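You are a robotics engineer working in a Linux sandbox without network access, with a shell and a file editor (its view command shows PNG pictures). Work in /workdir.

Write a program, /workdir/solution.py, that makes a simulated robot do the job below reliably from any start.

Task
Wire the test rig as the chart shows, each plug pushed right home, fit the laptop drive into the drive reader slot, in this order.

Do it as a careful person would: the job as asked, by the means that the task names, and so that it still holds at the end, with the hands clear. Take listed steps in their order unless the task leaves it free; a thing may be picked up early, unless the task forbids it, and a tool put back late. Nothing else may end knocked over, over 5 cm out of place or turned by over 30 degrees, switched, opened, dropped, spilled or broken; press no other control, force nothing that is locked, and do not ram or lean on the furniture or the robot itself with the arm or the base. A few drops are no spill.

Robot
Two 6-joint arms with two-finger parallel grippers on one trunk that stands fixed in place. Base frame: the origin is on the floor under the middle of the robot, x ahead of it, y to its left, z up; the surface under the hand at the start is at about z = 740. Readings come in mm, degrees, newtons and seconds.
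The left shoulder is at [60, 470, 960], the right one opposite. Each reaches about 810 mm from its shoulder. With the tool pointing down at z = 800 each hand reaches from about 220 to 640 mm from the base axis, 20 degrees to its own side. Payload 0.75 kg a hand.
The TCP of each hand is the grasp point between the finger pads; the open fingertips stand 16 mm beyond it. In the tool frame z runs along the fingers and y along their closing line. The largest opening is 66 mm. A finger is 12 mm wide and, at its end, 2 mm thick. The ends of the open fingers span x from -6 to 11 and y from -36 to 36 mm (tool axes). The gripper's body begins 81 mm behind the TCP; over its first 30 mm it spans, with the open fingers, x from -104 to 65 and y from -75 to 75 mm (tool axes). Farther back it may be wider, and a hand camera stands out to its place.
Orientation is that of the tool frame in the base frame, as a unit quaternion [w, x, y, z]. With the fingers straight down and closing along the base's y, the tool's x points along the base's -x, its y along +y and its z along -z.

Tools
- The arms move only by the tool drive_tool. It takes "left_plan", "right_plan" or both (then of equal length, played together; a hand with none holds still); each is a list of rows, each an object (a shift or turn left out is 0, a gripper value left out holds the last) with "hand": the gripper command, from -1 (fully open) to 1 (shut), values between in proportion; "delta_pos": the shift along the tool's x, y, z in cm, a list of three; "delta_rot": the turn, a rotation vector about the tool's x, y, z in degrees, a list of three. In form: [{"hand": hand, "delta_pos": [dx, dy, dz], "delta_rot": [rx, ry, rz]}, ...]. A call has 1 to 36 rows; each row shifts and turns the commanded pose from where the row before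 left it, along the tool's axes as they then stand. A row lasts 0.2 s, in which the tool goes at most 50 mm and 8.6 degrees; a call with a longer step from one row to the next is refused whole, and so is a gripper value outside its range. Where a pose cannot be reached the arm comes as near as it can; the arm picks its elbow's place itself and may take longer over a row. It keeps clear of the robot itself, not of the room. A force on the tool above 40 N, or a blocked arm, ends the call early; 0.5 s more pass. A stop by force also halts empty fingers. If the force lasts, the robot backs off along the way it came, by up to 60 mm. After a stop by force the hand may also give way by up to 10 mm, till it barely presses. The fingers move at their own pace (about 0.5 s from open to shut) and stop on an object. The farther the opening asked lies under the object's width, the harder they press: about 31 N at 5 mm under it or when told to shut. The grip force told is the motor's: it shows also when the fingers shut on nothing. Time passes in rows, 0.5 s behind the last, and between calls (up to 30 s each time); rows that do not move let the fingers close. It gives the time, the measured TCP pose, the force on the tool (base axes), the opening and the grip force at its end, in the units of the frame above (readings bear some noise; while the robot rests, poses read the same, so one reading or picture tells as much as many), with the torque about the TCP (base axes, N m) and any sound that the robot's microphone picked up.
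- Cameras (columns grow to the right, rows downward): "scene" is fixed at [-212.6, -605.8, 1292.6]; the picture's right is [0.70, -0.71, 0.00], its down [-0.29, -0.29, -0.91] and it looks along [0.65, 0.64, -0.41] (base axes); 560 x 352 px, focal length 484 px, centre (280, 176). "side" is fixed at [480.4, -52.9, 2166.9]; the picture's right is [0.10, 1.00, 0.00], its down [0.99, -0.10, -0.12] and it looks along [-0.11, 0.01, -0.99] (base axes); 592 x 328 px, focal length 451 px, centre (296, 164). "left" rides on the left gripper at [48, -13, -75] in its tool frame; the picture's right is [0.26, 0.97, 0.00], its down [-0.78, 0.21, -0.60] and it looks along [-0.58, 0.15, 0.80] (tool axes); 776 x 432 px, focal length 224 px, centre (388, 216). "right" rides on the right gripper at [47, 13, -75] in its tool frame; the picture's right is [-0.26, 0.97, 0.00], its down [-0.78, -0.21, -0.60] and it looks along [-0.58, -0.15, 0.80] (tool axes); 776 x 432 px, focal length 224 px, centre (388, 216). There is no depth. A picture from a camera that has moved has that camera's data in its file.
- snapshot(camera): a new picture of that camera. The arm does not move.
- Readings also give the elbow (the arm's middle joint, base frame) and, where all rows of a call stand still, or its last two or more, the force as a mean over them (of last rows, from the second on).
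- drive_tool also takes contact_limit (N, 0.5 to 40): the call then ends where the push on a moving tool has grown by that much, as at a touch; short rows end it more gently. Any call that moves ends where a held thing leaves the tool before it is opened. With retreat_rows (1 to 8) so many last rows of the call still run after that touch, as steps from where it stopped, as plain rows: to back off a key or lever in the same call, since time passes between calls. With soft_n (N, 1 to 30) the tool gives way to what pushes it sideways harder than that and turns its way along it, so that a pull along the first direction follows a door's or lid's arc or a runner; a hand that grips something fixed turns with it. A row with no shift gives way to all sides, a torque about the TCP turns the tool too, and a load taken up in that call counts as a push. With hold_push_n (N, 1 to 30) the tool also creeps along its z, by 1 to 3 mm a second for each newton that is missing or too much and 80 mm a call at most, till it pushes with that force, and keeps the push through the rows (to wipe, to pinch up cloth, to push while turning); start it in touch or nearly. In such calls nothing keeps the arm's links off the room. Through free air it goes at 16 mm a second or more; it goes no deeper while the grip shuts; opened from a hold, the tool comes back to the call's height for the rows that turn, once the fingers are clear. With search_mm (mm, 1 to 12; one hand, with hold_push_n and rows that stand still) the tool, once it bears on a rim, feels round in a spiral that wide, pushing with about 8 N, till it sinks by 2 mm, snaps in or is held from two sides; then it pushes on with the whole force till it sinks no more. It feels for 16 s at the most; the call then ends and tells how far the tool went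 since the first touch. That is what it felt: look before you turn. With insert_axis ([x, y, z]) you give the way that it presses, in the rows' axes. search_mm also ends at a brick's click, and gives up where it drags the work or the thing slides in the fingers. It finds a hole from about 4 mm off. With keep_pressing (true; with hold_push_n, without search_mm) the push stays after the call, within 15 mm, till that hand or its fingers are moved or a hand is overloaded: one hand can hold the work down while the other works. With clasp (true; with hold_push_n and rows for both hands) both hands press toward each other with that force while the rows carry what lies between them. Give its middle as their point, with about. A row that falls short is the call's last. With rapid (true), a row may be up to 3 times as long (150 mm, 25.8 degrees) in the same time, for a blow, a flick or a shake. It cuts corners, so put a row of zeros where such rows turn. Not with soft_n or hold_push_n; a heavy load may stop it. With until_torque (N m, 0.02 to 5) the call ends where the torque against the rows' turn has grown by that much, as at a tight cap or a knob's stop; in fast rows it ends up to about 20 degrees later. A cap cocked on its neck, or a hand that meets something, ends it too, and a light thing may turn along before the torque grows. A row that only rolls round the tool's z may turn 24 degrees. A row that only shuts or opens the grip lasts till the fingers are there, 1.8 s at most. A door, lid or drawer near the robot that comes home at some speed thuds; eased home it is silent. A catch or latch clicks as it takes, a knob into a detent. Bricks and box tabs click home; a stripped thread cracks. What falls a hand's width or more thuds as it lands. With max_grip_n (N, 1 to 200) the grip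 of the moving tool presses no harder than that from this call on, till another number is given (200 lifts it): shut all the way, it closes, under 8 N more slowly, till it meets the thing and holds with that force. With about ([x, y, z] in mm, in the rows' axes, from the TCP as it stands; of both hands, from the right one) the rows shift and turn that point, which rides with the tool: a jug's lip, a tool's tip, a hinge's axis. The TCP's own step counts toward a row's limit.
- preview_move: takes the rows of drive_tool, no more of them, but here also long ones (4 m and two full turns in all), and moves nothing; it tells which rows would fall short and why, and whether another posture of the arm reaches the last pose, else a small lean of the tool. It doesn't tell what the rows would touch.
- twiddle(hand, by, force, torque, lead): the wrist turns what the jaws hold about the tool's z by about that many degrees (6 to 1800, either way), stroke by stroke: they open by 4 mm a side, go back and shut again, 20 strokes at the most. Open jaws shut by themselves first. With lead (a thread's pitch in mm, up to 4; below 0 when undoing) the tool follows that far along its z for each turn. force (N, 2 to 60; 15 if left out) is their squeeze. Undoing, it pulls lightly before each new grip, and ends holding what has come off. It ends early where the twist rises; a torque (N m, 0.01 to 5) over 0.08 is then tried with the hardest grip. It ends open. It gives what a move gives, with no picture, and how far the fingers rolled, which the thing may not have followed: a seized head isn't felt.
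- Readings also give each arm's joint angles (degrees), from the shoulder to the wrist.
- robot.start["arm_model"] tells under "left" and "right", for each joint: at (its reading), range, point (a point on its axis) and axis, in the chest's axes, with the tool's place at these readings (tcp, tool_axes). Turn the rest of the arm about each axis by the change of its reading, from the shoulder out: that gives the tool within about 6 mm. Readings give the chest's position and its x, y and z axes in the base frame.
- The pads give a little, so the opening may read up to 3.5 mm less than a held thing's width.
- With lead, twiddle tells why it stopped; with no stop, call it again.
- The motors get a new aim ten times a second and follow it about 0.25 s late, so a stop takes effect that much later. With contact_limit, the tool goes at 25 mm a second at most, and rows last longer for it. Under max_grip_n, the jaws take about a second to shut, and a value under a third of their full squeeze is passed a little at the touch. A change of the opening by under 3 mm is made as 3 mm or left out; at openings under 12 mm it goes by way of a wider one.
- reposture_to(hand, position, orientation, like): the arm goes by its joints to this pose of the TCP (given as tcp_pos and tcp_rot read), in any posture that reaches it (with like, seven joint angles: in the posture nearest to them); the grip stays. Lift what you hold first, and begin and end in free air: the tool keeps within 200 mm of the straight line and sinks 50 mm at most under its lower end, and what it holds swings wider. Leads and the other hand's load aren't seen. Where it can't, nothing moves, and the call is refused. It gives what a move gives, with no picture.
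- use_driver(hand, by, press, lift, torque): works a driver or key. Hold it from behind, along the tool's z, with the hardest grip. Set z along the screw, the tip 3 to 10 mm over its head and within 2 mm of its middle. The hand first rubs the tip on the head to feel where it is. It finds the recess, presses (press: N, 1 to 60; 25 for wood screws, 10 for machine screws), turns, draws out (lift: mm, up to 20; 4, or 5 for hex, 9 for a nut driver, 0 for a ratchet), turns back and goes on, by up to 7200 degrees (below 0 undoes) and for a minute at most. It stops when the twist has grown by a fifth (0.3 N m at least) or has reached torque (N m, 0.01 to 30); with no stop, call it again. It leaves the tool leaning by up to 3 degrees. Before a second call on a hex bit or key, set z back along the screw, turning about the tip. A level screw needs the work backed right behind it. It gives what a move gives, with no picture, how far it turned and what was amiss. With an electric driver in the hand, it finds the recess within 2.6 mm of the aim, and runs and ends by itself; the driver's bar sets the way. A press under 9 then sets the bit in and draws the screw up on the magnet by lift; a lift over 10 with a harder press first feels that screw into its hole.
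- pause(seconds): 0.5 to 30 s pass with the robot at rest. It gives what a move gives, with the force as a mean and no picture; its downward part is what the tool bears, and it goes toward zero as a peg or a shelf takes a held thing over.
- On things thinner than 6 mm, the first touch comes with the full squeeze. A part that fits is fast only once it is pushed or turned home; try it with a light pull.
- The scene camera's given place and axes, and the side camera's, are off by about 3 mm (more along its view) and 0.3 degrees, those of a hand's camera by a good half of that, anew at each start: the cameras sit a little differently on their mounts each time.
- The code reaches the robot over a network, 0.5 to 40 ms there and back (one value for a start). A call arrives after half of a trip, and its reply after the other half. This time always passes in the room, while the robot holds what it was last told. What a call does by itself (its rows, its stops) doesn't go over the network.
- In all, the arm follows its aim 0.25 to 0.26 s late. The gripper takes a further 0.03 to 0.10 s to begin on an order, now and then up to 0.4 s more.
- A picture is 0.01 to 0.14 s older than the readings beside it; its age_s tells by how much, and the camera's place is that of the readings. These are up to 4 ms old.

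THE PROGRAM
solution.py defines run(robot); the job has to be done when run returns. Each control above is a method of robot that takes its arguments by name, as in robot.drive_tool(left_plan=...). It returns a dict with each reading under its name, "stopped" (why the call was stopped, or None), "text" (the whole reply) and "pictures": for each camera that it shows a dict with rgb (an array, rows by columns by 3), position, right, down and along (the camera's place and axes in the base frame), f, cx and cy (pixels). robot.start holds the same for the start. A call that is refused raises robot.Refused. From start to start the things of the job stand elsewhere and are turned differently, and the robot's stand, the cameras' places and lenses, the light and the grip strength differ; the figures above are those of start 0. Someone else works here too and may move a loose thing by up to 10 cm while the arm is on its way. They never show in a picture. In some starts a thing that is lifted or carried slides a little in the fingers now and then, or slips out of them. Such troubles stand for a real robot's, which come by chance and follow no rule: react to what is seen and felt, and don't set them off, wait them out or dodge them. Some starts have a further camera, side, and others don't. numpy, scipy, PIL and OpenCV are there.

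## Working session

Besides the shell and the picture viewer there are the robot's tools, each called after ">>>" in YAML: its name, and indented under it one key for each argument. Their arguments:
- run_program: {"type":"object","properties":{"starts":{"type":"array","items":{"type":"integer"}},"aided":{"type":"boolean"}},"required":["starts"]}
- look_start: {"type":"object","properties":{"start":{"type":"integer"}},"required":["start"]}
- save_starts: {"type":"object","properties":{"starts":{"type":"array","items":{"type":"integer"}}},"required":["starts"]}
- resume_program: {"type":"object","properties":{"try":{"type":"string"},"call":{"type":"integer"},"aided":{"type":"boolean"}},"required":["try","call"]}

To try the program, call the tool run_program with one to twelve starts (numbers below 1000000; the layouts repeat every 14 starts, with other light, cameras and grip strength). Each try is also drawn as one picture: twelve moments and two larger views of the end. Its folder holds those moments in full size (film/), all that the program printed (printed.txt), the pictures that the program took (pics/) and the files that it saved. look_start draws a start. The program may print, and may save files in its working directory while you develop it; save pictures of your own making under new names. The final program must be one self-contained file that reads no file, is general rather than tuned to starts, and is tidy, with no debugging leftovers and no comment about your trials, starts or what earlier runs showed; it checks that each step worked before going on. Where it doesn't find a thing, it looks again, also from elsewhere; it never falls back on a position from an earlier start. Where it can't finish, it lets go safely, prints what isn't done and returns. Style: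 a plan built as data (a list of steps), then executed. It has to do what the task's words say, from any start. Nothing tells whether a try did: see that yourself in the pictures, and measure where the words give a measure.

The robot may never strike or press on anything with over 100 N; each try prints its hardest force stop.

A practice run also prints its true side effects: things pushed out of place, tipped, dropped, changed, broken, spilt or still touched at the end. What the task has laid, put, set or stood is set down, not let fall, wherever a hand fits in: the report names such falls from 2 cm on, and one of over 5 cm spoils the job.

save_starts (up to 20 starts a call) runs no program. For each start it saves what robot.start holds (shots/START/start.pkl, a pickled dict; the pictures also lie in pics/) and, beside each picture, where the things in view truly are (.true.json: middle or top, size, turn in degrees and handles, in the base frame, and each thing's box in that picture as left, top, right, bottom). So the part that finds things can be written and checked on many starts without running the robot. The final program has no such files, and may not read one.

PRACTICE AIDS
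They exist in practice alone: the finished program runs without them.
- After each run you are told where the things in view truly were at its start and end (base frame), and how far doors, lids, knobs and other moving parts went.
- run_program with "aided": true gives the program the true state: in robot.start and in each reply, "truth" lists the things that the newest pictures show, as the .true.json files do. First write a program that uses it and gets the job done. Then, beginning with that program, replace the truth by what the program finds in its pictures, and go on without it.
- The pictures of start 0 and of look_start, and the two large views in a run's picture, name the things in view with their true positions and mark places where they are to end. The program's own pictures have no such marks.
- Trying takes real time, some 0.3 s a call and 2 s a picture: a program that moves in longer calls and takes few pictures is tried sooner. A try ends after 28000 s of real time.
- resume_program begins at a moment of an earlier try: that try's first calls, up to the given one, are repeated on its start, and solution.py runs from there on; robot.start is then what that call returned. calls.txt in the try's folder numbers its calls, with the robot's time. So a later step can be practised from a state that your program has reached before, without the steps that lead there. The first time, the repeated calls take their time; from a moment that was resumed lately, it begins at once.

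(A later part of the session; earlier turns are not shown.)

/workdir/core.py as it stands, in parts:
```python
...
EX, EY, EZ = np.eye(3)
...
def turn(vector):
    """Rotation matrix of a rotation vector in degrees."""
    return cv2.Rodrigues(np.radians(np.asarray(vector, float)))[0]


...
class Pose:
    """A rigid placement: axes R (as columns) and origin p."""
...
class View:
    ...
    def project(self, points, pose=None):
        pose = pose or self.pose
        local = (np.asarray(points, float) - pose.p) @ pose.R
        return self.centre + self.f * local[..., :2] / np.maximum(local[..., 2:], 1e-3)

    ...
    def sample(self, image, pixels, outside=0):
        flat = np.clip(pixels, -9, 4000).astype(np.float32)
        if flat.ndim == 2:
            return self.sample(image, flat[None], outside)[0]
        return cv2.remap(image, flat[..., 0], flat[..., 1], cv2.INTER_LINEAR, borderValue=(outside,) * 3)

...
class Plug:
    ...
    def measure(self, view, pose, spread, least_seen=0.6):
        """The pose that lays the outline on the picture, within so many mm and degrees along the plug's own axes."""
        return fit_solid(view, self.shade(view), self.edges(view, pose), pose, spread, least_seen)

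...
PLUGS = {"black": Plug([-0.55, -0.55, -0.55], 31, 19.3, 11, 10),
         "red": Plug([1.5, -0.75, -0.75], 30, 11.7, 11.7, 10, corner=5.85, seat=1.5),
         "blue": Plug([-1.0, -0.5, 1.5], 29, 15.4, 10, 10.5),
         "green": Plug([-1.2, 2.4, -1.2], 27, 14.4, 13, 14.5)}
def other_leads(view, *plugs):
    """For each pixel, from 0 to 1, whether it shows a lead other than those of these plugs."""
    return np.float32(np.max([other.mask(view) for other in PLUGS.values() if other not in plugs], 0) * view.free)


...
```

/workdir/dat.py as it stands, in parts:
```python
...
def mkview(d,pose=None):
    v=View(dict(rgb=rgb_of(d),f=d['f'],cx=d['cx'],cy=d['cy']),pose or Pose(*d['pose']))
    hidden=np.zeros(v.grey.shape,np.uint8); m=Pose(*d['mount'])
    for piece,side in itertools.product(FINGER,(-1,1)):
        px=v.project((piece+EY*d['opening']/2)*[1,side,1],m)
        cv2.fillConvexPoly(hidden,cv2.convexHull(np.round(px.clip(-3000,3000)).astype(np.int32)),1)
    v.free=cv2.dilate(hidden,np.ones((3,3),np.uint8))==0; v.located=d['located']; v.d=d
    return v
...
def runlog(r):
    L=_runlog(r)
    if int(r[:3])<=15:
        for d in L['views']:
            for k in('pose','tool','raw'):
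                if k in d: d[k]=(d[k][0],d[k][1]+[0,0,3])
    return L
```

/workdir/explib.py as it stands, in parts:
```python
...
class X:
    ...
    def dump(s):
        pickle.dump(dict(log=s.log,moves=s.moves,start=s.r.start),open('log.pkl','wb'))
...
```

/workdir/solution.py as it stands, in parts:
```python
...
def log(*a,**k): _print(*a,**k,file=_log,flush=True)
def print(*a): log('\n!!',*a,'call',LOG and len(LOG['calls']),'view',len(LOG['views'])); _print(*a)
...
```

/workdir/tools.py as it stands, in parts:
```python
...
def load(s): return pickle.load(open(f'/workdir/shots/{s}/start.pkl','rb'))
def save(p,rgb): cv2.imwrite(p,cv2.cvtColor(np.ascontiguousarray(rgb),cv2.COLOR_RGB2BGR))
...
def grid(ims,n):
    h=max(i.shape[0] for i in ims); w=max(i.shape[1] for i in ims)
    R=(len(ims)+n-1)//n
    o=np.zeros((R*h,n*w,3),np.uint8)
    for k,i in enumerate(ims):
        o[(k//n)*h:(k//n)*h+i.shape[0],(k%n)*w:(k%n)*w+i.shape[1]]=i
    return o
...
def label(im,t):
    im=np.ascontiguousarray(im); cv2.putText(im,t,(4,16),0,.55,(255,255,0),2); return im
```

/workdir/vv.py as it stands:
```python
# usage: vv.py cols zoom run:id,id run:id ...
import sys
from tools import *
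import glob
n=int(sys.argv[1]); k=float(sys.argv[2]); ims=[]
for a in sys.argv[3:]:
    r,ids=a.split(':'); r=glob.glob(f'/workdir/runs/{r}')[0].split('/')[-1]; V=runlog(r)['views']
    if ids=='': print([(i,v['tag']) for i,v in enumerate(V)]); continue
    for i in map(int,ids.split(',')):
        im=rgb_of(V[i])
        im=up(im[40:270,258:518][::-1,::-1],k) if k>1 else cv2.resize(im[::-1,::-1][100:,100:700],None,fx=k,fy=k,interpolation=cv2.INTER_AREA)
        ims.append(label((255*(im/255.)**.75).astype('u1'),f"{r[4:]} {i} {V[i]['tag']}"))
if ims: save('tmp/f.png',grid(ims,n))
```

```bash
cd /workdir && python sm.py 023_start43 023_start44 023_start46 023_start52 023_start41 023_start42 023_start47 023_start48 023_start49 023_start50 023_start51 | cut -c1-260
```

```text
##### 023_start41 gre96 blu0 gre-96 blu138 red222 red329 bla264 bla440 gre-96 | drive grips 1 lowerings 3 ['[-0.1,-1.8,0.2,-0.1,-0.1,-0.5] 1.00'] ['wired 8 t 651.1']
== green -96 [-7.3,-150.1] -70 t=157 hazard [0.1,0.2] view 25
 tow right [-48.2,-86.5] 4.5 0 8 [-55.0,0.0,0.0]
 down [-0.6,-0.8,0.0,-0.0,0.3,0.0] grip 2.0
== red 222 [-21.3,264.5] 19 t=233 hazard [0.0,0.2] view 33
 grasp left cost 0.1 [-16.1,0.0,13.2] 25 48
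 above [-0.6,-0.0,0.5,-1.1,0.4,-0.1] 1.00
 near [-1.8,-0.2,1.2,-1.5,0.8,-0.0] 1.00
 down [0.0,0.6,-0.3,0.2,0.6,-0.0] grip 10.4
  hold 1.00 [3.4,0.1,-1.2,0.0,-4.7,-0.4]  SLID  hold 1.00 [0.3,-0.1,-0.4,-0.1,0.1,-0.1]   hold 1.00 [-0.7,0.1,0.5,-0.1,0.1,0.3] 
  at [222.0,0.0] [-1.7,1.0,-0.0] [-0.4,0.2,-0.2] [1.8,0.6,0.7] 3.8/20 4.1/10 5.7/8 6.8/16 7.5/36 7.7/34 8.2/24 8.4/34 8.5/19 8.3/5 NOSNAP STOP
  hold 1.00 [0.1,-0.4,-0.7,-0.1,1.5,-0.7]   hold 1.00 [-0.5,0.0,0.2,-0.0,0.3,0.2] 
  at [222.0,0.0] [-1.2,0.4,0.1] [-0.5,2.2,-0.6] [1.8,-0.2,0.3] 2.8/7 4.8/19 6.5/26 7.0/26 7.9/35 8.1/23 8.4/29 8.4/7 NOSNAP STOP
  hold 1.00 [0.4,0.1,-0.4,-0.1,-0.1,0.1]   hold 1.00 [-0.4,0.0,0.6,-0.1,-0.1,0.2] 
  at [222.0,-1.4] [-1.7,-0.8,0.1] [-0.9,0.1,0.1] [1.4,0.8,-1.0] 4.1/10 5.7/12 7.1/10 8.1/21 11.7/24 snap
##### 023_start42 blu138 gre96 blu0 gre-96 red222 red329 bla264 bla440 | drive grips 1 lowerings 1 ['[0.1,-0.9,0.4,-0.1,-0.1,0.7] 1.00'] ['wired 8 t 584.9']
== red 222 [-82.1,262.3] -28 t=248 hazard [0.0,0.0] view 37
 grasp left cost 0.1 [-16.1,0.0,13.2] 25 48
 above [0.3,0.2,0.0,0.5,-0.3,0.2] 1.00
 near [-0.5,0.1,0.7,1.4,-0.7,-0.0] 1.00
 down [-0.4,-0.2,0.4,0.6,0.6,-0.4] grip 10.7
 draw out 40
  hold 1.00 [3.2,1.3,-0.7,-0.1,-2.7,-0.4]  SLID  hold 1.00 [0.3,0.0,-0.2,0.0,0.3,-0.0]   hold 1.00 [-0.7,0.2,0.4,-0.0,-0.2,0.3] 
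  at [222.0,0.0] [-2.1,0.4,-0.8] [0.2,0.3,0.2] [1.5,-0.3,0.7] 2.7/10 3.8/17 5.8/8 7.1/13 7.9/30 8.1/31 8.2/40 8.1/6 NOSNAP STOP
  hold 1.00 [0.6,-0.4,-1.2,-0.0,2.3,-1.2]   hold 1.00 [-0.5,0.1,0.6,-0.1,-0.5,0.2] 
  at [222.0,0.0] [-3.1,-0.5,-0.3] [-0.3,2.1,-1.0] [1.1,-0.4,0.3] 3.4/3 4.6/18 6.1/18 6.7/17 7.4/26 8.5/24 8.8/20 8.3/6 NOSNAP STOP
  hold 1.00 [0.8,-0.0,-1.0,-0.0,1.4,-0.1]   hold 1.00 [-0.8,0.0,0.7,-0.1,0.1,0.4] 
  at [222.0,-1.4] [-2.3,0.0,-0.3] [-0.1,1.6,0.3] [2.9,-0.9,-0.0] 4.6/14 6.0/27 7.6/19 8.9/35 10.7/18 12.8/24 snap
##### 023_start43 blu138 red222 gre96 blu0 gre-96 red329 bla264 bla440 bla264 bla264 bla264 bla264 bla264 bla264 bla264 | drive grips 1 lowerings 1 ['[0.0,-0.6,0.2,-0.2,-0.1,0.5] 1.00'] ['wired 8 t 765.2']
== black 264 [-64.1,460.0] -28 t=324 hazard [0.0,0.0] view 49
 grasp left cost -0.1 [-16.1,0.0,13.5] 25 48
 grasp left cost 2.1 [-22.8,0.0,13.5] 35 48
 hand over [-55.0,248.7,5.5]
 above [0.1,0.2,0.1,0.4,-0.0,0.1] 0.95
 near [1.0,0.4,-0.6,1.2,-1.1,-0.1] 0.86
 down [-0.2,-0.3,0.1,0.7,1.1,0.6] grip 19.2
== black 264 [-70.9,271.3] -47 t=408 hazard [4.5,4.5] view 60
 tow right [-74.3,275.0] 19.3 0 8 [15.0,-26.0,0.0]
 down [-0.3,-0.3,-0.0,-0.1,0.2,0.1] grip 18.9
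== black 264 [-62.0,249.9] -59 t=433 hazard [4.6,4.6] view 62
 tow right [-69.1,261.9] 19.3 0 8 [15.0,-26.0,0.0]
 down [-0.6,0.8,0.2,0.2,-0.4,-0.0] grip 18.9
== black 264 [-52.6,239.9] -68 t=455 hazard [5.3,5.3] view 64
 tow left [-85.4,298.1] 4.5 0 8 [-15.0,26.0,0.0]
 landed [2.8,-3.5,9.2,-0.5,-0.8,-0.3]
== black 264 [-52.8,239.9] -68 t=483 hazard [5.3,5.3] view 66
 tow left [-85.7,298.3] 4.5 0 8 [-15.0,26.0,0.0]
 down [-0.6,0.6,0.1,0.3,-0.0,-0.4] grip 1.9
!! Trouble with plug 8 of 8: no arm gets a black plug to its socket call 317 view 68
== black 264 [-56.9,276.0] -54 t=527 hazard [5.8,5.8] view 68
 tow left [-122.7,330.4] 4.5 0 8 [0.0,30.0,0.0]
 down [-0.4,0.6,-0.6,0.8,0.3,-0.1] grip 1.9
== black 264 [-55.1,309.0] -34 t=564 hazard [10.3,10.3] view 70
 grasp left cost 0.1 [-16.1,0.0,13.5] 25 48
 grasp left cost 2.1 [-22.8,0.0,13.5] 35 48
 hand over [-55.0,248.5,5.5]
 above [-0.3,-0.2,-0.4,-0.1,6.2,1.4] 0.74
 near [-0.4,0.1,-0.4,1.0,1.0,1.3] 1.00
 down [-0.7,-0.0,-0.3,1.0,0.5,-0.3] grip 18.9
 draw out 30
##### 023_start44 gre96 blu0 gre-96 blu138 red329 red222 bla264 bla440 | drive grips 1 lowerings 1 ['[-0.0,-2.5,0.2,-0.1,-0.1,0.0] 1.00'] ['wired 8 t 602.1']
== green -96 [-49.8,-47.2] -33 t=148 hazard [0.5,0.6] view 25
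 grasp right cost -0.2 [-16.1,0.0,12.5] 25 48
 above [-0.7,-0.3,0.4,0.9,-0.4,-0.4] 1.00
 near [-0.7,-0.8,0.1,-2.8,0.2,-1.2] 0.97
 down [-1.4,3.5,0.9,-0.3,0.0,0.0] grip 14.0
 draw out 30
  hold 0.94 [0.1,-0.3,0.7,-0.3,0.7,-1.3]   hold 0.96 [-0.4,0.3,0.2,-0.3,0.5,-0.3] 
  at [-96.0,0.0] [-1.8,-0.4,1.0] [-0.5,0.7,-1.0] [1.6,-0.8,-0.0] 2.4/13 3.4/17 4.9/19 7.7/16 8.6/25 9.2/31 9.4/31 9.6/35 10.0/32 10.2/40 10.0/5 NOSNAP STOP
  hold 1.00 [0.1,0.0,-0.5,0.2,0.5,0.8]   hold 1.00 [0.1,0.3,0.2,0.0,-0.0,0.2] 
  at [-96.0,0.0] [-2.6,-0.3,-1.0] [0.4,0.3,0.9] [2.2,0.0,0.2] 4.4/11 7.2/13 8.8/19 10.2/31 14.1/24 snap
== black 440 [-85.5,423.1] 49 t=440 hazard [0.0,0.0] view 62
 grasp left cost -0.1 [-16.1,0.0,13.5] 25 48
 above [-0.8,0.2,1.0,-0.2,1.2,0.4] 1.00
 near [-0.8,0.1,0.5,0.4,0.9,0.3] 0.99
 down [0.2,0.1,0.6,0.1,0.1,-0.1] grip 19.0
  hold 0.94 [0.9,-0.2,0.1,-0.1,-0.2,0.5]   hold 0.91 [0.3,0.1,-0.0,-0.0,-0.4,0.2] 
  at [440.0,0.0] [-0.5,-0.9,0.2] [-0.6,-0.6,0.7] [0.8,-2.0,-0.9] 0.8/21 1.1/24 1.2/27 NOSNAP
  hold 0.94 [-0.2,-0.1,0.2,0.1,0.4,0.0]   hold 0.91 [0.3,0.0,-0.1,0.1,-0.5,0.0] 
  at [440.0,0.0] [-2.9,-0.5,0.1] [0.3,-0.6,0.4] [1.5,-0.0,-0.5] 2.7/11 4.1/19 5.0/18 6.2/29 9.7/29 snap
##### 023_start46 blu0 gre96 blu138 gre-96 red222 red329 bla264 bla440 | drive grips 1 lowerings 1 ['[0.1,-0.6,-0.0,-0.0,-0.1,0.8] 1.00'] ['wired 8 t 567.7']
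== black 264 [-89.4,420.7] -11 t=356 hazard [0.0,0.0] view 49
 grasp left cost 0.0 [-16.1,0.0,13.5] 25 48
 above [-0.5,-1.0,0.8,-0.6,0.3,0.0] 1.00
 near [-0.4,-0.6,0.3,1.3,-0.0,0.2] 1.00
 down [1.2,-0.3,0.1,1.1,0.8,-0.0] grip 18.8
  hold 0.98 [0.1,-0.0,-0.4,0.3,0.8,0.6]   hold 0.94 [0.0,0.2,-0.1,0.2,0.0,0.1] 
  at [264.0,0.0] [-1.6,0.3,0.0] [0.7,0.8,1.2] [0.5,-1.1,-0.6] 0.7/15 0.7/26 0.9/31 NOSNAP
  hold 0.98 [-0.1,-0.0,-0.1,-0.1,0.0,0.2]   hold 0.94 [0.2,-0.1,0.1,0.1,-0.3,-0.1] 
  at [264.0,0.0] [-1.8,-0.8,-0.2] [-0.2,-0.7,0.4] [0.9,-0.0,-0.3] 1.9/13 3.0/22 4.5/23 5.4/26 9.6/20 snap
##### 023_start47 gre-96 blu0 gre96 blu138 red222 bla264 red329 bla440 | drive grips 1 lowerings 1 ['[0.1,-1.4,0.4,-0.1,-0.1,0.5] 1.00'] ['wired 8 t 573.2']
== green 96 [-106.0,47.5] 52 t=151 hazard [0.2,0.5] view 25
 grasp right cost -0.0 [-16.1,0.0,12.5] 25 48
 above [-0.8,-0.1,0.2,-0.7,-0.1,-0.2] 0.86
 near [-1.2,0.2,0.4,0.3,0.3,-0.1] 0.92
 down [0.3,2.4,1.3,-0.1,0.3,0.4] grip 13.9
 draw out 40
  hold 1.00 [0.2,-0.2,-0.3,0.1,0.7,0.2]   hold 1.00 [0.0,0.0,0.1,0.1,-0.4,0.1] 
  at [96.0,0.0] [-3.1,0.5,0.6] [0.5,0.3,0.1] [1.1,1.9,-0.5] 1.1/25 1.3/28 1.4/33 NOSNAP
  hold 1.00 [0.4,-0.0,-0.1,0.2,-0.8,-0.2]   hold 1.00 [-0.4,-0.0,0.2,-0.1,0.7,-0.4] 
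  at [96.0,0.0] [-1.4,-0.6,0.9] [0.6,-0.3,-0.8] [1.1,0.8,-0.1] 3.5/17 5.5/21 8.4/22 9.8/22 14.1/26 snap
##### 023_start48 gre-96 blu0 gre96 red329 bla264 red222 bla440 blu138 | drive grips 1 lowerings 1 ['[0.0,-1.8,0.3,-0.1,-0.1,0.4] 1.00'] ['wired 8 t 550.9']
== red 222 [-19.0,175.5] -28 t=289 hazard [0.0,0.1] view 44
 grasp left cost 0.1 [-16.1,0.0,13.2] 25 48
 above [0.2,-0.2,0.2,0.5,-0.6,-0.2] 1.00
 near [-0.8,-0.5,0.8,1.8,0.1,-0.3] 1.00
 down [0.0,1.0,0.0,0.4,0.1,-0.3] grip 10.8
  hold 1.00 [1.8,-0.0,-0.9,-0.1,-2.1,-0.5]   hold 1.00 [-0.1,0.4,0.2,-0.0,-0.4,0.3] 
  at [222.0,0.0] [-2.2,-1.2,-0.3] [-0.6,-2.1,-0.3] [0.7,0.5,0.4] 2.7/5 2.8/18 3.1/12 NOSNAP
  hold 1.00 [0.5,-0.1,-0.2,-0.1,-2.3,-0.3]   hold 0.97 [-0.7,0.1,0.3,-0.1,0.4,0.2] 
  at [222.0,0.0] [-2.0,0.3,-0.3] [-0.8,-1.9,-0.1] [1.4,-0.8,-0.3] 3.3/24 4.9/27 6.0/29 7.4/30 11.5/35 snap
##### 023_start49 blu0 gre96 gre-96 blu138 red222 bla264 red329 bla440 | drive grips 1 lowerings 1 ['[0.2,0.3,0.1,-0.0,-0.0,1.1] 1.00'] ['wired 8 t 570.9']
== blue 0 [-25.2,95.9] 11 t=58 hazard [0.0,0.6] view 13
 grasp right cost -0.1 [-16.1,0.0,14.0] 25 48
 above [-0.6,0.4,0.4,0.4,-1.0,0.8] 1.00
 near [-1.1,0.5,0.3,-1.2,0.5,0.5] 1.00
 down [0.7,-0.0,0.1,0.3,-0.4,-0.0] grip 14.8
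  hold 1.00 [1.5,-0.2,0.9,-0.2,-0.1,-0.3]   hold 1.00 [-0.5,-0.0,0.4,-0.1,0.4,-0.2] 
  at [0.0,0.0] [-2.0,0.4,0.4] [-0.0,0.1,-0.5] [0.7,2.0,-1.2] 0.7/20 0.8/30 1.0/31 NOSNAP
  hold 1.00 [0.3,0.1,0.3,-0.1,-2.0,-0.1]   hold 1.00 [-0.0,-0.0,0.1,-0.0,-0.2,-0.0] 
  at [0.0,0.0] [-2.7,-0.6,-0.4] [0.1,-2.5,-0.1] [1.3,0.3,0.1] 1.7/13 3.3/14 4.9/27 5.7/30 8.7/21 snap
== black 440 [-106.7,433.0] 63 t=413 hazard [0.0,0.0] view 57
 grasp left cost -0.1 [-16.1,0.0,13.5] 25 48
 above [-1.3,-1.1,0.9,0.1,1.7,0.1] 1.00
 near [0.1,-0.7,-0.3,2.1,-1.3,0.2] 0.98
 down [0.2,-1.1,-0.2,0.6,0.4,-0.5] grip 18.8
  hold 0.96 [-0.9,0.1,1.3,-0.4,1.9,0.7]   hold 0.92 [0.3,0.2,-0.3,-0.0,-0.2,0.4] 
  at [440.0,0.0] [-2.2,-0.6,0.1] [-0.8,1.5,0.8] [0.7,1.8,-0.5] 1.3/10 1.3/13 1.3/23 NOSNAP
  hold 0.91 [-0.2,0.1,0.2,0.1,0.2,-0.0]   hold 0.92 [0.3,0.1,0.0,0.0,-0.2,0.1] 
  at [440.0,0.0] [-1.9,-0.5,0.1] [-0.3,-0.1,-0.1] [0.3,-0.1,-0.7] 2.3/10 3.6/19 5.1/22 6.4/23 10.5/26 snap
##### 023_start50 blu138 gre96 blu0 gre-96 red329 red222 bla264 bla440 | drive grips 1 lowerings 2 ['[-0.0,-1.2,0.2,-0.1,-0.1,-0.1] 1.00'] ['wired 8 t 580.1']
== green -96 [-98.3,-81.5] -61 t=195 hazard [0.0,0.0] view 31
 grasp right cost -0.2 [-16.1,0.0,12.5] 25 48
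 above [-1.1,0.7,0.1,0.9,0.1,-0.1] 1.00
 near [-1.0,-0.1,-0.4,-3.6,0.2,-1.0] 0.94
 down [0.0,-0.8,0.2,0.0,-0.2,0.4] grip 13.9
 draw out -30
  hold 1.00 [0.3,-0.1,-0.0,0.2,1.0,-1.0]   hold 1.00 [-0.1,-0.1,-0.1,-0.2,0.1,-0.1] 
  at [-96.0,0.0] [-1.5,-0.8,-0.2] [0.3,0.7,-1.0] [0.9,-0.6,0.6] 2.3/11 3.2/16 4.3/18 7.5/23 8.8/31 9.8/35 10.0/32 10.1/32 10.3/34 10.4/33 10.6/4 NOSNAP STOP
  hold 1.00 [-0.3,0.1,-0.3,-0.0,1.1,0.3]   hold 1.00 [-0.1,0.2,0.0,-0.2,0.1,0.2] 
  at [-96.0,0.0] [-2.2,1.0,0.6] [-0.2,0.9,0.5] [1.9,-0.7,0.1] 2.9/13 5.6/12 8.4/21 9.7/28 13.6/23 snap
##### 023_start51 red329 bla264 bla440 red222 blu138 gre96 blu0 gre-96 | drive grips 1 lowerings 1 ['[0.0,-1.1,0.2,-0.1,-0.0,0.2] 1.00'] ['wired 8 t 551.0']
##### 023_start52 gre-96 blu0 red222 bla264 red329 bla440 blu0 blu0 gre96 gre96 blu138 | drive grips 1 lowerings 1 ['[-0.0,-2.5,0.1,-0.0,-0.1,0.2] 1.00'] ['wired 8 t 636.1']
== blue 0 [-16.2,104.1] -3 t=105 hazard [0.0,0.5] view 19
 grasp right cost -0.1 [-16.1,0.0,14.0] 25 48
 above [-0.3,-0.3,0.4,0.5,-0.4,-0.5] 1.00
 near [-0.1,-0.7,0.2,-1.1,-0.5,-0.9] 0.99
 down [-0.2,0.1,-0.7,-0.6,0.5,0.0] grip 14.8
 draw out -30
!! Trouble with plug 2 of 8: it slipped out of the fingers call 76 view 23
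== blue 0 [-45.3,11.6] -8 t=334 hazard [0.0,0.7] view 47
 grasp right cost -0.1 [-16.1,0.0,14.0] 25 48
 above [-0.7,0.1,0.5,1.0,1.6,0.1] 1.00
 near [-0.6,0.1,0.1,-0.4,1.9,0.0] 0.96
 down [-0.3,-0.3,-1.0,-0.5,0.8,0.2] grip 14.8
 draw out 20
!! Trouble with plug 6 of 8: it slipped out of the fingers call 224 view 51
== green 96 [-98.9,45.2] 48 t=402 hazard [0.3,1.7] view 57
 grasp right cost 0.0 [-16.1,0.0,12.5] 25 48
 above [-0.9,-0.1,0.4,-0.9,0.2,-0.1] 0.93
 near [-1.4,0.1,0.5,-0.6,1.3,0.0] 0.82
 down [0.4,-0.0,-0.0,-0.1,0.1,-0.4] grip 13.8
 draw out 40
  hold 0.95 [1.8,-0.5,1.7,-1.1,-21.6,-0.1]  SLID  hold 1.00 [0.1,-0.1,-0.1,-0.2,-4.0,0.1]  SLID
!! Trouble with plug 7 of 8: a plug has slid too far in the fingers call 274 view 63
```

```bash
cd /workdir && python vv.py 3 1 023_start52: | tr -d "'" | cut -c1-1800; python vv.py 4 0.7 023_start52:19,20,21,22,47,48,49,50,51,57,60,61
```

```text
[(0, None), (1, cal), (2, cal), (3, cal), (4, cal), (5, cal), (6, down), (7, down), (8, down), (9, down), (10, down), (11, down), (12, drive seek), (13, down), (14, green above), (15, green near), (16, gripped), (17, pre), (18, close), (19, down), (20, blue above), (21, blue near), (22, gripped), (23, down), (24, red above), (25, red near), (26, gripped), (27, pre), (28, close), (29, down), (30, black above), (31, black near), (32, gripped), (33, pre), (34, close), (35, down), (36, red above), (37, red near), (38, gripped), (39, pre), (40, close), (41, down), (42, black above), (43, black near), (44, gripped), (45, pre), (46, close), (47, down), (48, blue above), (49, blue near), (50, gripped), (51, down), (52, blue above), (53, blue near), (54, gripped), (55, pre), (56, close), (57, down), (58, green above), (59, green near), (60, gripped), (61, pre), (62, pre), (63, down), (64, green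 above), (65, green near), (66, gripped), (67, pre), (68, close), (69, down), (70, blue above), (71, blue near), (72, gripped), (73, pre), (74, close), (75, check black), (76, check red), (77, check black), (78, check red), (79, check blue), (80, check green), (81, check blue), (82, check green), (83, drive in slot), (84, drive seek), (85, drive above), (86, drive above), (87, drive held), (88, drive held), (89, drive in slot)]
```

View /workdir/tmp/f.png

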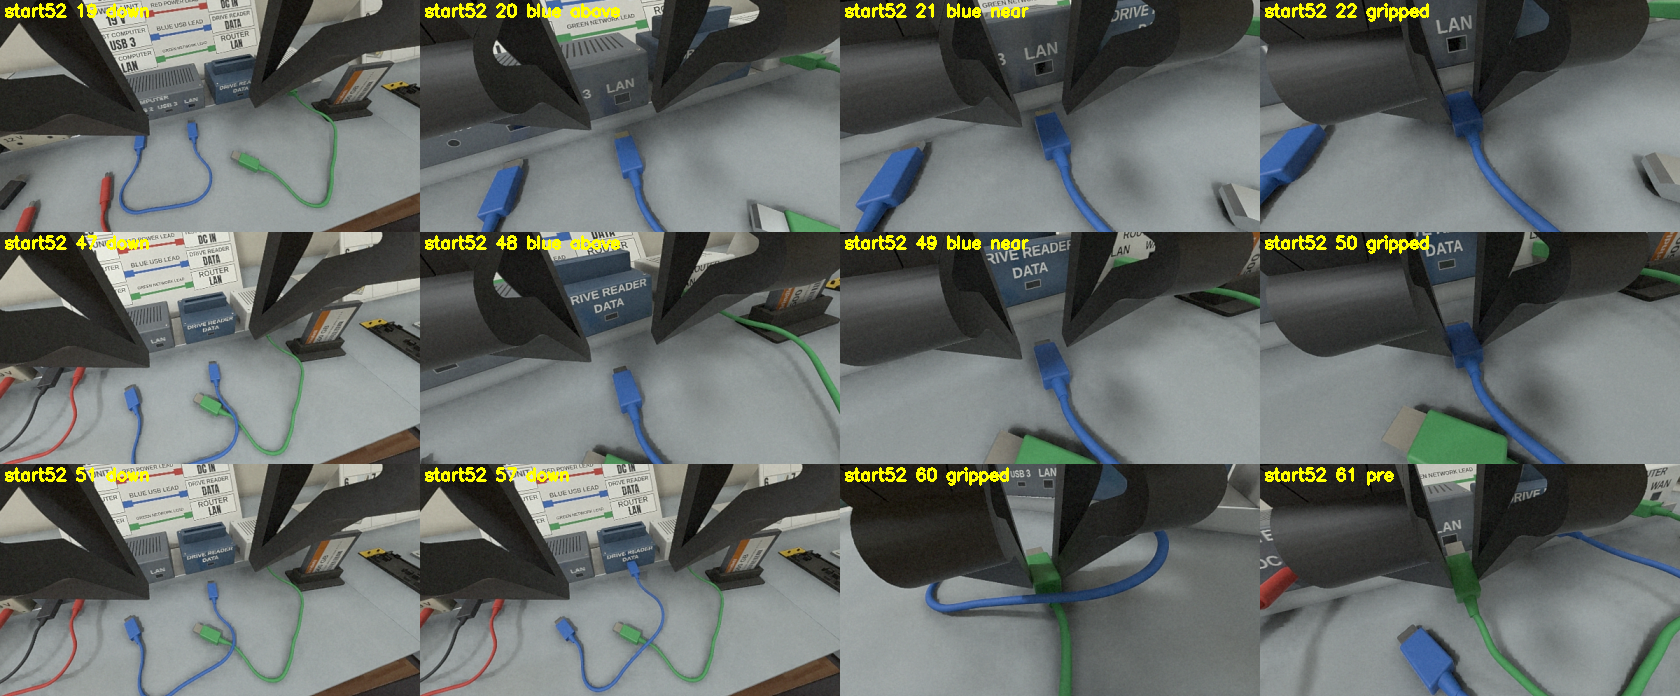

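```bash
cd /workdir && ls runs | tr '\n' ' ' && cat tools.py && cat > an40.py <<'EOF'
from dat import *
import re,pickle
out=[]
for f in sorted(glob.glob('runs/02[0-3]_*/log.txt')+glob.glob('runs/019_*/log.txt')):
    r=f.split('/')[1]; L=runlog(r); V=L['views']; t=open(f).read()
    for p in re.split(r'\n(?===)',t)[1:]:
        m=re.match(r'== (\w+) (\S+) \[(\S+), (\S+)\] (\S+) .*view (\d+)',p)
        if not m: continue
        c,y,px,py,h,vi=m.groups(); vi=int(vi); plug=PLUGS[c]
        ids=[i for i in range(vi+1,min(vi+4,len(V))) if V[i]['tag']==c+' above']
        if not ids or ' above' not in p: continue
        i=ids[0]; v=mkview(V[i]); lying=Pose(turn(EZ*float(h)),[float(px),float(py),plug.height/2])
        s=max((plug.measure(v,lying,(3,3,up,3,4*up,4)) for up in (.5,2.)),key=lambda s:round(s.quality,1))
        out.append(dict(r=r,i=i,down=vi,c=c,y=y,pose=(s.pose.R,s.pose.p),q=s.quality,text=p))
pickle.dump(out,open('tmp/picks.pkl','wb')); print(len(out))
EOF
python an40.py
```

```text
002_start0 003_start0 003_start2 003_start5 004_start1 004_start3 004_start4 004_start6 004_start7 004_start8 005_start10 005_start4 006_start0 006_start1 007_start0 008_start0 009_start14 010_start14 011_start14 012_start3 013_start100 013_start104 013_start107 013_start112 013_start113 014_start0 015_start0 016_start0 017_start0 018_start0 019_start15 019_start16 019_start17 019_start18 019_start19 019_start20 020_start19 020_start20 020_start21 020_start22 020_start23 020_start24 020_start25 020_start26 020_start27 021_start19 021_start20 021_start24 021_start26 021_start29 021_start33 021_start36 021_start40 022_start24 023_start41 023_start42 023_start43 023_start44 023_start45 023_start46 023_start47 023_start48 023_start49 023_start50 023_start51 023_start52 import pickle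, json, numpy as np, cv2
def load(s): return pickle.load(open(f'/workdir/shots/{s}/start.pkl','rb'))
def save(p,rgb): cv2.imwrite(p,cv2.cvtColor(np.ascontiguousarray(rgb),cv2.COLOR_RGB2BGR))
def up(im,k): return cv2.resize(im,None,fx=k,fy=k,interpolation=cv2.INTER_CUBIC)
def grid(ims,n):
    h=max(i.shape[0] for i in ims); w=max(i.shape[1] for i in ims)
    R=(len(ims)+n-1)//n
    o=np.zeros((R*h,n*w,3),np.uint8)
    for k,i in enumerate(ims):
        o[(k//n)*h:(k//n)*h+i.shape[0],(k%n)*w:(k%n)*w+i.shape[1]]=i
    return o
from scipy.spatial.transform import Rotation as Rot
def camRT(d): 
    R=np.stack([d['right'],d['down'],d['along']],1); u,_,v=np.linalg.svd(R); return u@v,np.array(d['position'],float)
def proj(P,R,t,d):
    q=(np.asarray(P,float)-t)@R
    return np.stack([d['cx']-.5+d['f']*q[...,0]/q[...,2],d['cy']-.5+d['f']*q[...,1]/q[...,2]],-1),q[...,2]
def rect(d,R,t,X,y0,y1,z0,z1,res):
    ys=np.arange(y0,y1,-res); zs=np.arange(z1,z0,-res)
    Y,Z=np.meshgrid(ys,zs); uv,dep=proj(np.stack([np.full_like(Y,X),Y,Z],-1),R,t,d)
    uv[dep<5]=-100
    return cv2.remap(d['rgb'],uv[...,0].astype('f'),uv[...,1].astype('f'),cv2.INTER_CUBIC)
def runlog(r): return pickle.load(open(f'/workdir/runs/{r}/log.pkl','rb'))
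def scatter(panels,W=400,H=260,n=4):
    ims=[]
    for title,series in panels:
        im=np.full((H,W,3),255,'u1'); X=np.concatenate([s[0] for s in series]);Y=np.concatenate([s[1] for s in series])
        x0,x1,y0,y1=X.min(),X.max()+1e-9,Y.min(),Y.max()+1e-9
        fx=lambda x:int(10+(x-x0)/(x1-x0)*(W-20)); fy=lambda y:int(H-10-(y-y0)/(y1-y0)*(H-40))
        cv2.line(im,(fx(0),25),(fx(0),H),(200,200,200));cv2.line(im,(0,fy(0)),(W,fy(0)),(200,200,200))
        for k,(xs,ys) in enumerate(series):
            for a,b in zip(xs,ys): cv2.circle(im,(fx(a),fy(b)),2,[(255,0,0),(0,150,0),(0,0,255),(200,150,0),(200,0,200),(0,180,200)][k%6],-1)
        cv2.putText(im,f'{title} x[{x0:.2f},{x1:.2f}] y[{y0:.2f},{y1:.2f}]',(3,14),0,.42,(0,0,0)); cv2.rectangle(im,(0,0),(W-1,H-1),(0,0,0)); ims.append(im)
    return grid(ims,n)
def rgb_of(d): return cv2.imdecode(d['png'],1)
def label(im,t):
    im=np.ascontiguousarray(im); cv2.putText(im,t,(4,16),0,.55,(255,255,0),2); return im
200
```

```bash
cd /workdir && cat > an41.py <<'EOF'
from dat import *
import pickle
P=pickle.load(open('tmp/picks.pkl','rb')); cache={}
rows=[]
for p in P:
    if p['r'] not in cache: cache={p['r']:runlog(p['r'])}
    V=cache[p['r']]['views']; v=mkview(V[p['i']]); plug=PLUGS[p['c']]; pose=Pose(*p['pose'])
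    o=other_leads(v,plug)
    xs=np.arange(-plug.length-30,plug.nose+1,2.)
    z=np.where(xs<-plug.length,-2,plug.height/2)
    pts=np.array([[(x,y,zz) for y in(-3,0,3)] for x,zz in zip(xs,z)])
    s=(v.sample(o,v.project(pose(pts)))>.5).sum(1)
    nose=s[xs>0].sum(); front=s[(xs<=0)&(xs>-18)].sum(); rear=s[(xs<=-18)&(xs>=-plug.length)].sum(); boot=s[xs<-plug.length].sum()
    c=v.project(pose([-plug.length*.6,0,0])).astype(int)
    im=cv2.warpAffine(v.rgb,np.float32([[1.5,0,-1.5*(c[0]-80)],[0,1.5,-1.5*(c[1]-80)]]),(240,240))[::-1,::-1]
    tr=('!!' in p['text'],'draw out' in p['text'])
    rows.append((nose,front,rear,boot,p['r'],p['i'],p['c'],p['q'],tr,(255*(im.clip(0,255)/255)**.75).astype('u1')))
pickle.dump(rows,open('tmp/rows.pkl','wb'))
sel=[r for r in rows if r[0]+r[1]+r[2]>1]
print(len(sel),len([r for r in rows if r[3]>1]))
for r in sel: print(r[:9])
save('tmp/f.png',grid([label(r[9],f'{r[4][:3]}_{r[4][9:]} {r[5]} {r[0]},{r[1]},{r[2]},{r[3]}'+'!'*r[8][0]) for r in sel[:35]],7))
EOF
python an41.py | cut -c1-150 | sed 's/np.int64//g; s/np.float64//g'
```

```text
29 45
((6), (12), (15), (10), '021_start24', 65, 'green', (0.5324675324675324), (True, False))
((7), (15), (15), (8), '021_start24', 67, 'green', (0.5), (True, False))
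((6), (12), (15), (11), '021_start24', 69, 'green', (0.5384615384615384), (True, False))
((6), (12), (15), (8), '021_start24', 71, 'green', (0.5324675324675324), (True, False))
((7), (9), (15), (13), '021_start24', 73, 'green', (0.5584415584415584), (True, False))
((6), (12), (15), (10), '021_start24', 75, 'green', (0.5194805194805194), (True, False))
((6), (15), (15), (7), '021_start24', 77, 'green', (0.4868421052631579), (True, False))
((6), (12), (15), (12), '021_start24', 91, 'green', (0.5256410256410257), (True, False))
((6), (12), (15), (10), '021_start24', 105, 'green', (0.5256410256410257), (True, False))
((5), (11), (15), (11), '021_start24', 119, 'green', (0.5), (True, False))
((6), (9), (15), (12), '021_start24', 133, 'green', (0.5189873417721519), (True, False))
((6), (12), (15), (11), '021_start24', 147, 'green', (0.5256410256410257), (True, False))
((2), (0), (0), (0), '021_start36', 21, 'green', (1.0), (False, False))
((6), (0), (0), (0), '021_start40', 19, 'blue', (1.0), (False, True))
((12), (0), (0), (0), '022_start24', 28, 'green', (1.0), (False, True))
((13), (0), (0), (0), '023_start41', 14, 'green', (1.0), (False, False))
((3), (0), (0), (0), '023_start41', 20, 'blue', (1.0), (False, True))
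((3), (0), (0), (0), '023_start41', 65, 'green', (1.0), (False, True))
((12), (0), (0), (0), '023_start42', 20, 'green', (1.0), (False, True))
((0), (0), (3), (4), '023_start44', 20, 'blue', (0.7341772151898734), (False, True))
((2), (0), (0), (0), '023_start44', 47, 'red', (1.0), (False, False))
((6), (11), (0), (0), '023_start45', 22, 'blue', (0.875), (False, True))
((0), (5), (0), (0), '023_start45', 49, 'red', (0.925), (True, True))
((2), (0), (0), (41), '023_start45', 134, 'blue', (0.7468354430379747), (False, False))
((0), (11), (0), (0), '023_start46', 20, 'green', (0.8513513513513513), (False, True))
((4), (0), (0), (0), '023_start51', 39, 'blue', (1.0), (False, True))
((9), (0), (0), (0), '023_start51', 52, 'blue', (1.0), (False, True))
((4), (0), (0), (0), '023_start52', 20, 'blue', (1.0), (True, True))
((6), (0), (0), (3), '023_start52', 48, 'blue', (1.0), (True, True))
```

View /workdir/tmp/f.png

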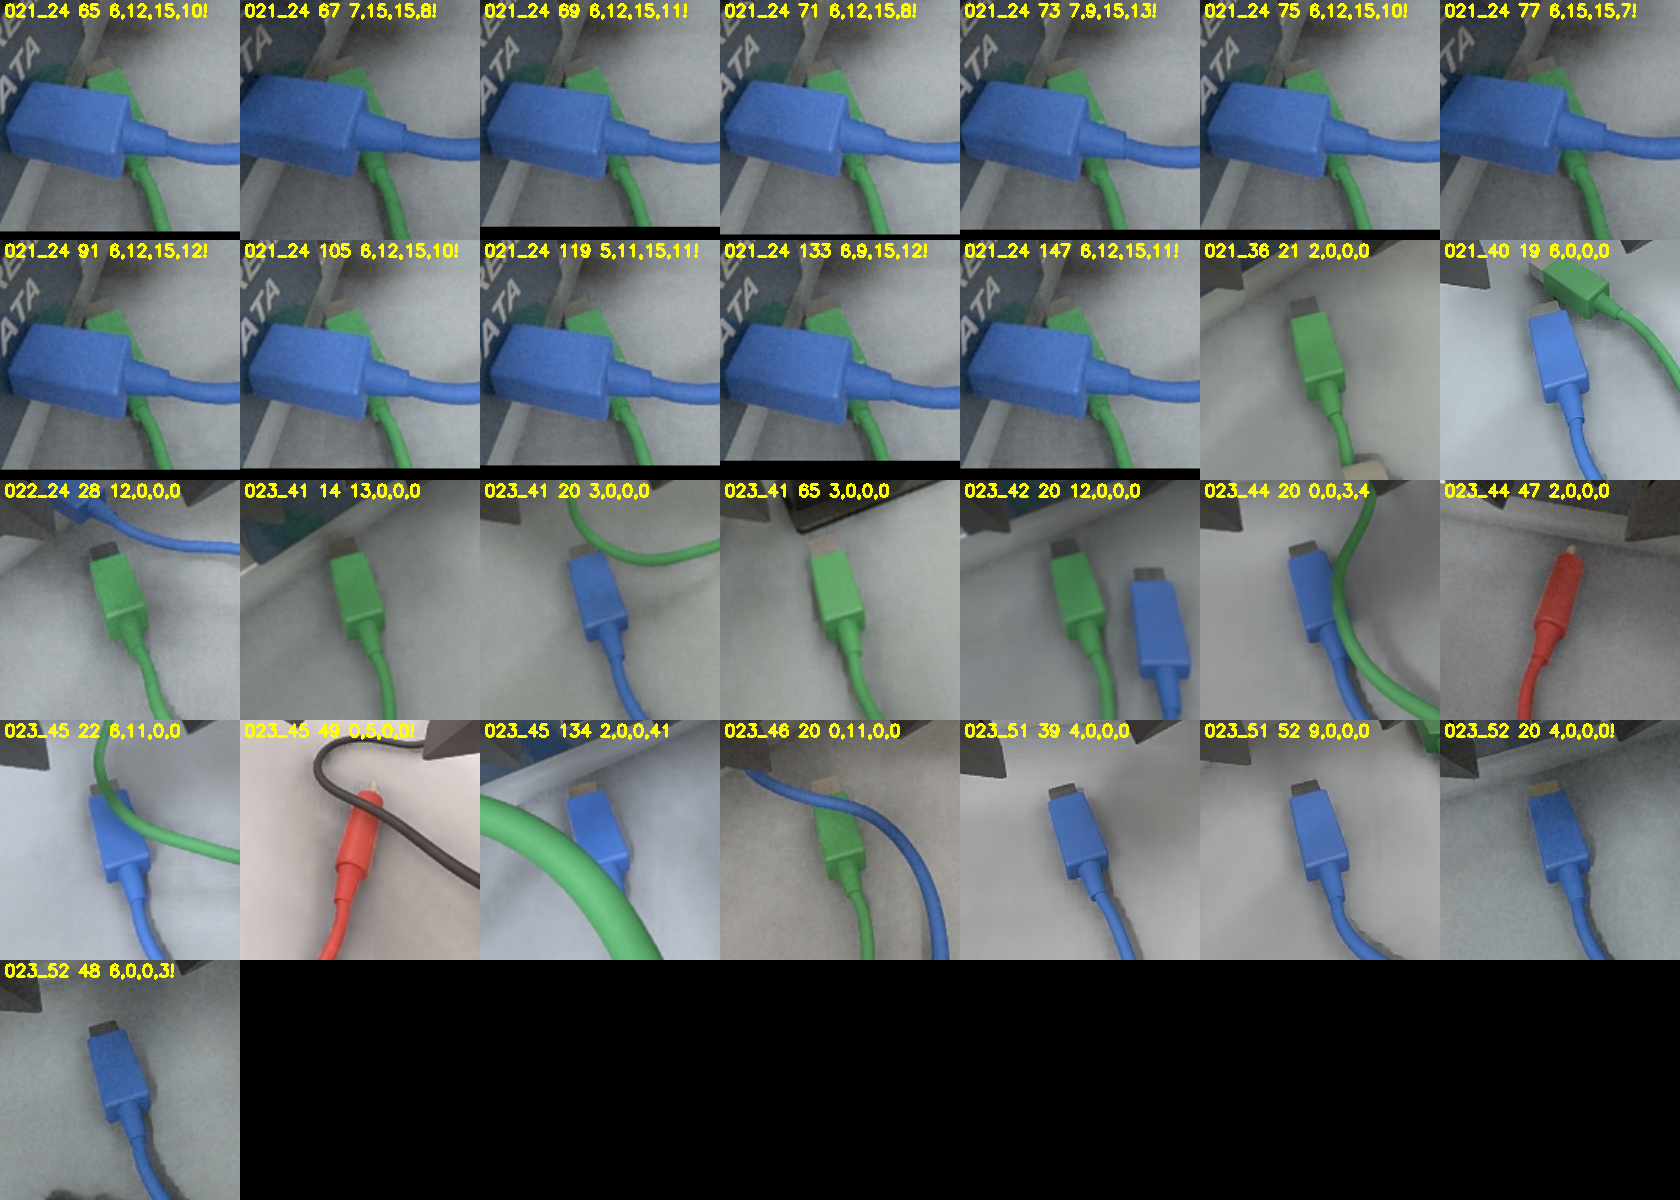

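```bash
cd /workdir && for s in 41 44 46; do python vv.py 3 1 023_start$s: | tr -d "'" | grep -o "([0-9]*, check [bg][lr][ue][a-z]*)" | tr '\n' ' '; grep check runs/023_start$s/log.txt | grep -E "blue|green"; done; ls runs/023_start44 runs/023_start44/film
```

```text
(74, check blue) (75, check green) (76, check blue) (77, check green) check blue 138.0 [-1.3, -0.6, 0.3, 0.8, 0.9, 0.5] 0.90 True
check green 96.0 [-1.4, -0.5, 0.0, 0.6, 0.6, 2.5] 0.82 True
check blue 0.0 [-0.6, 0.4, 0.3, 0.9, 0.7, -1.1] 0.83 True
check green -96.0 [-0.4, -0.2, -0.0, 0.4, 0.2, 0.0] 0.82 True
(74, check blue) (75, check green) (76, check blue) (77, check green) check blue 138.0 [-0.5, -0.3, 0.2, 0.7, 0.5, -0.4] 0.86 True
check green 96.0 [-0.6, -0.2, 0.0, 0.5, 0.3, 0.3] 0.82 True
check blue 0.0 [-1.8, 1.2, 0.3, 1.3, 0.6, -3.9] 0.93 True
check green -96.0 [-0.5, 0.2, 0.0, 0.7, 0.3, -0.3] 0.82 True
(68, check blue) (69, check green) (70, check blue) (71, check green) check blue 138.0 [-0.8, -0.1, 0.1, 0.6, 0.5, -0.0] 0.90 True
check green 96.0 [-0.5, 0.1, -0.0, 0.4, 0.2, 0.3] 0.82 True
check blue 0.0 [-2.5, 0.8, 0.1, 0.8, 0.1, -3.5] 0.93 True
check green -96.0 [-0.3, 0.4, -0.0, 0.7, 0.2, -1.0] 0.82 True
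runs/023_start44:
calls.txt
film
film.png
log.pkl
log.txt
pics
printed.txt
solution.py

runs/023_start44/film:
00_0s.png
01_29s.png
02_58s.png
03_93s.png
04_119s.png
05_152s.png
06_190s.png
07_238s.png
08_296s.png
09_412s.png
10_508s.png
11_602s.png
```

```bash
cd /workdir && python vv.py 3 0.9 023_start41:75,76 023_start44:75,76 023_start46:69,70 023_start44:23,24,25 023_start46:22,23,25
```

```text
(no output)
```

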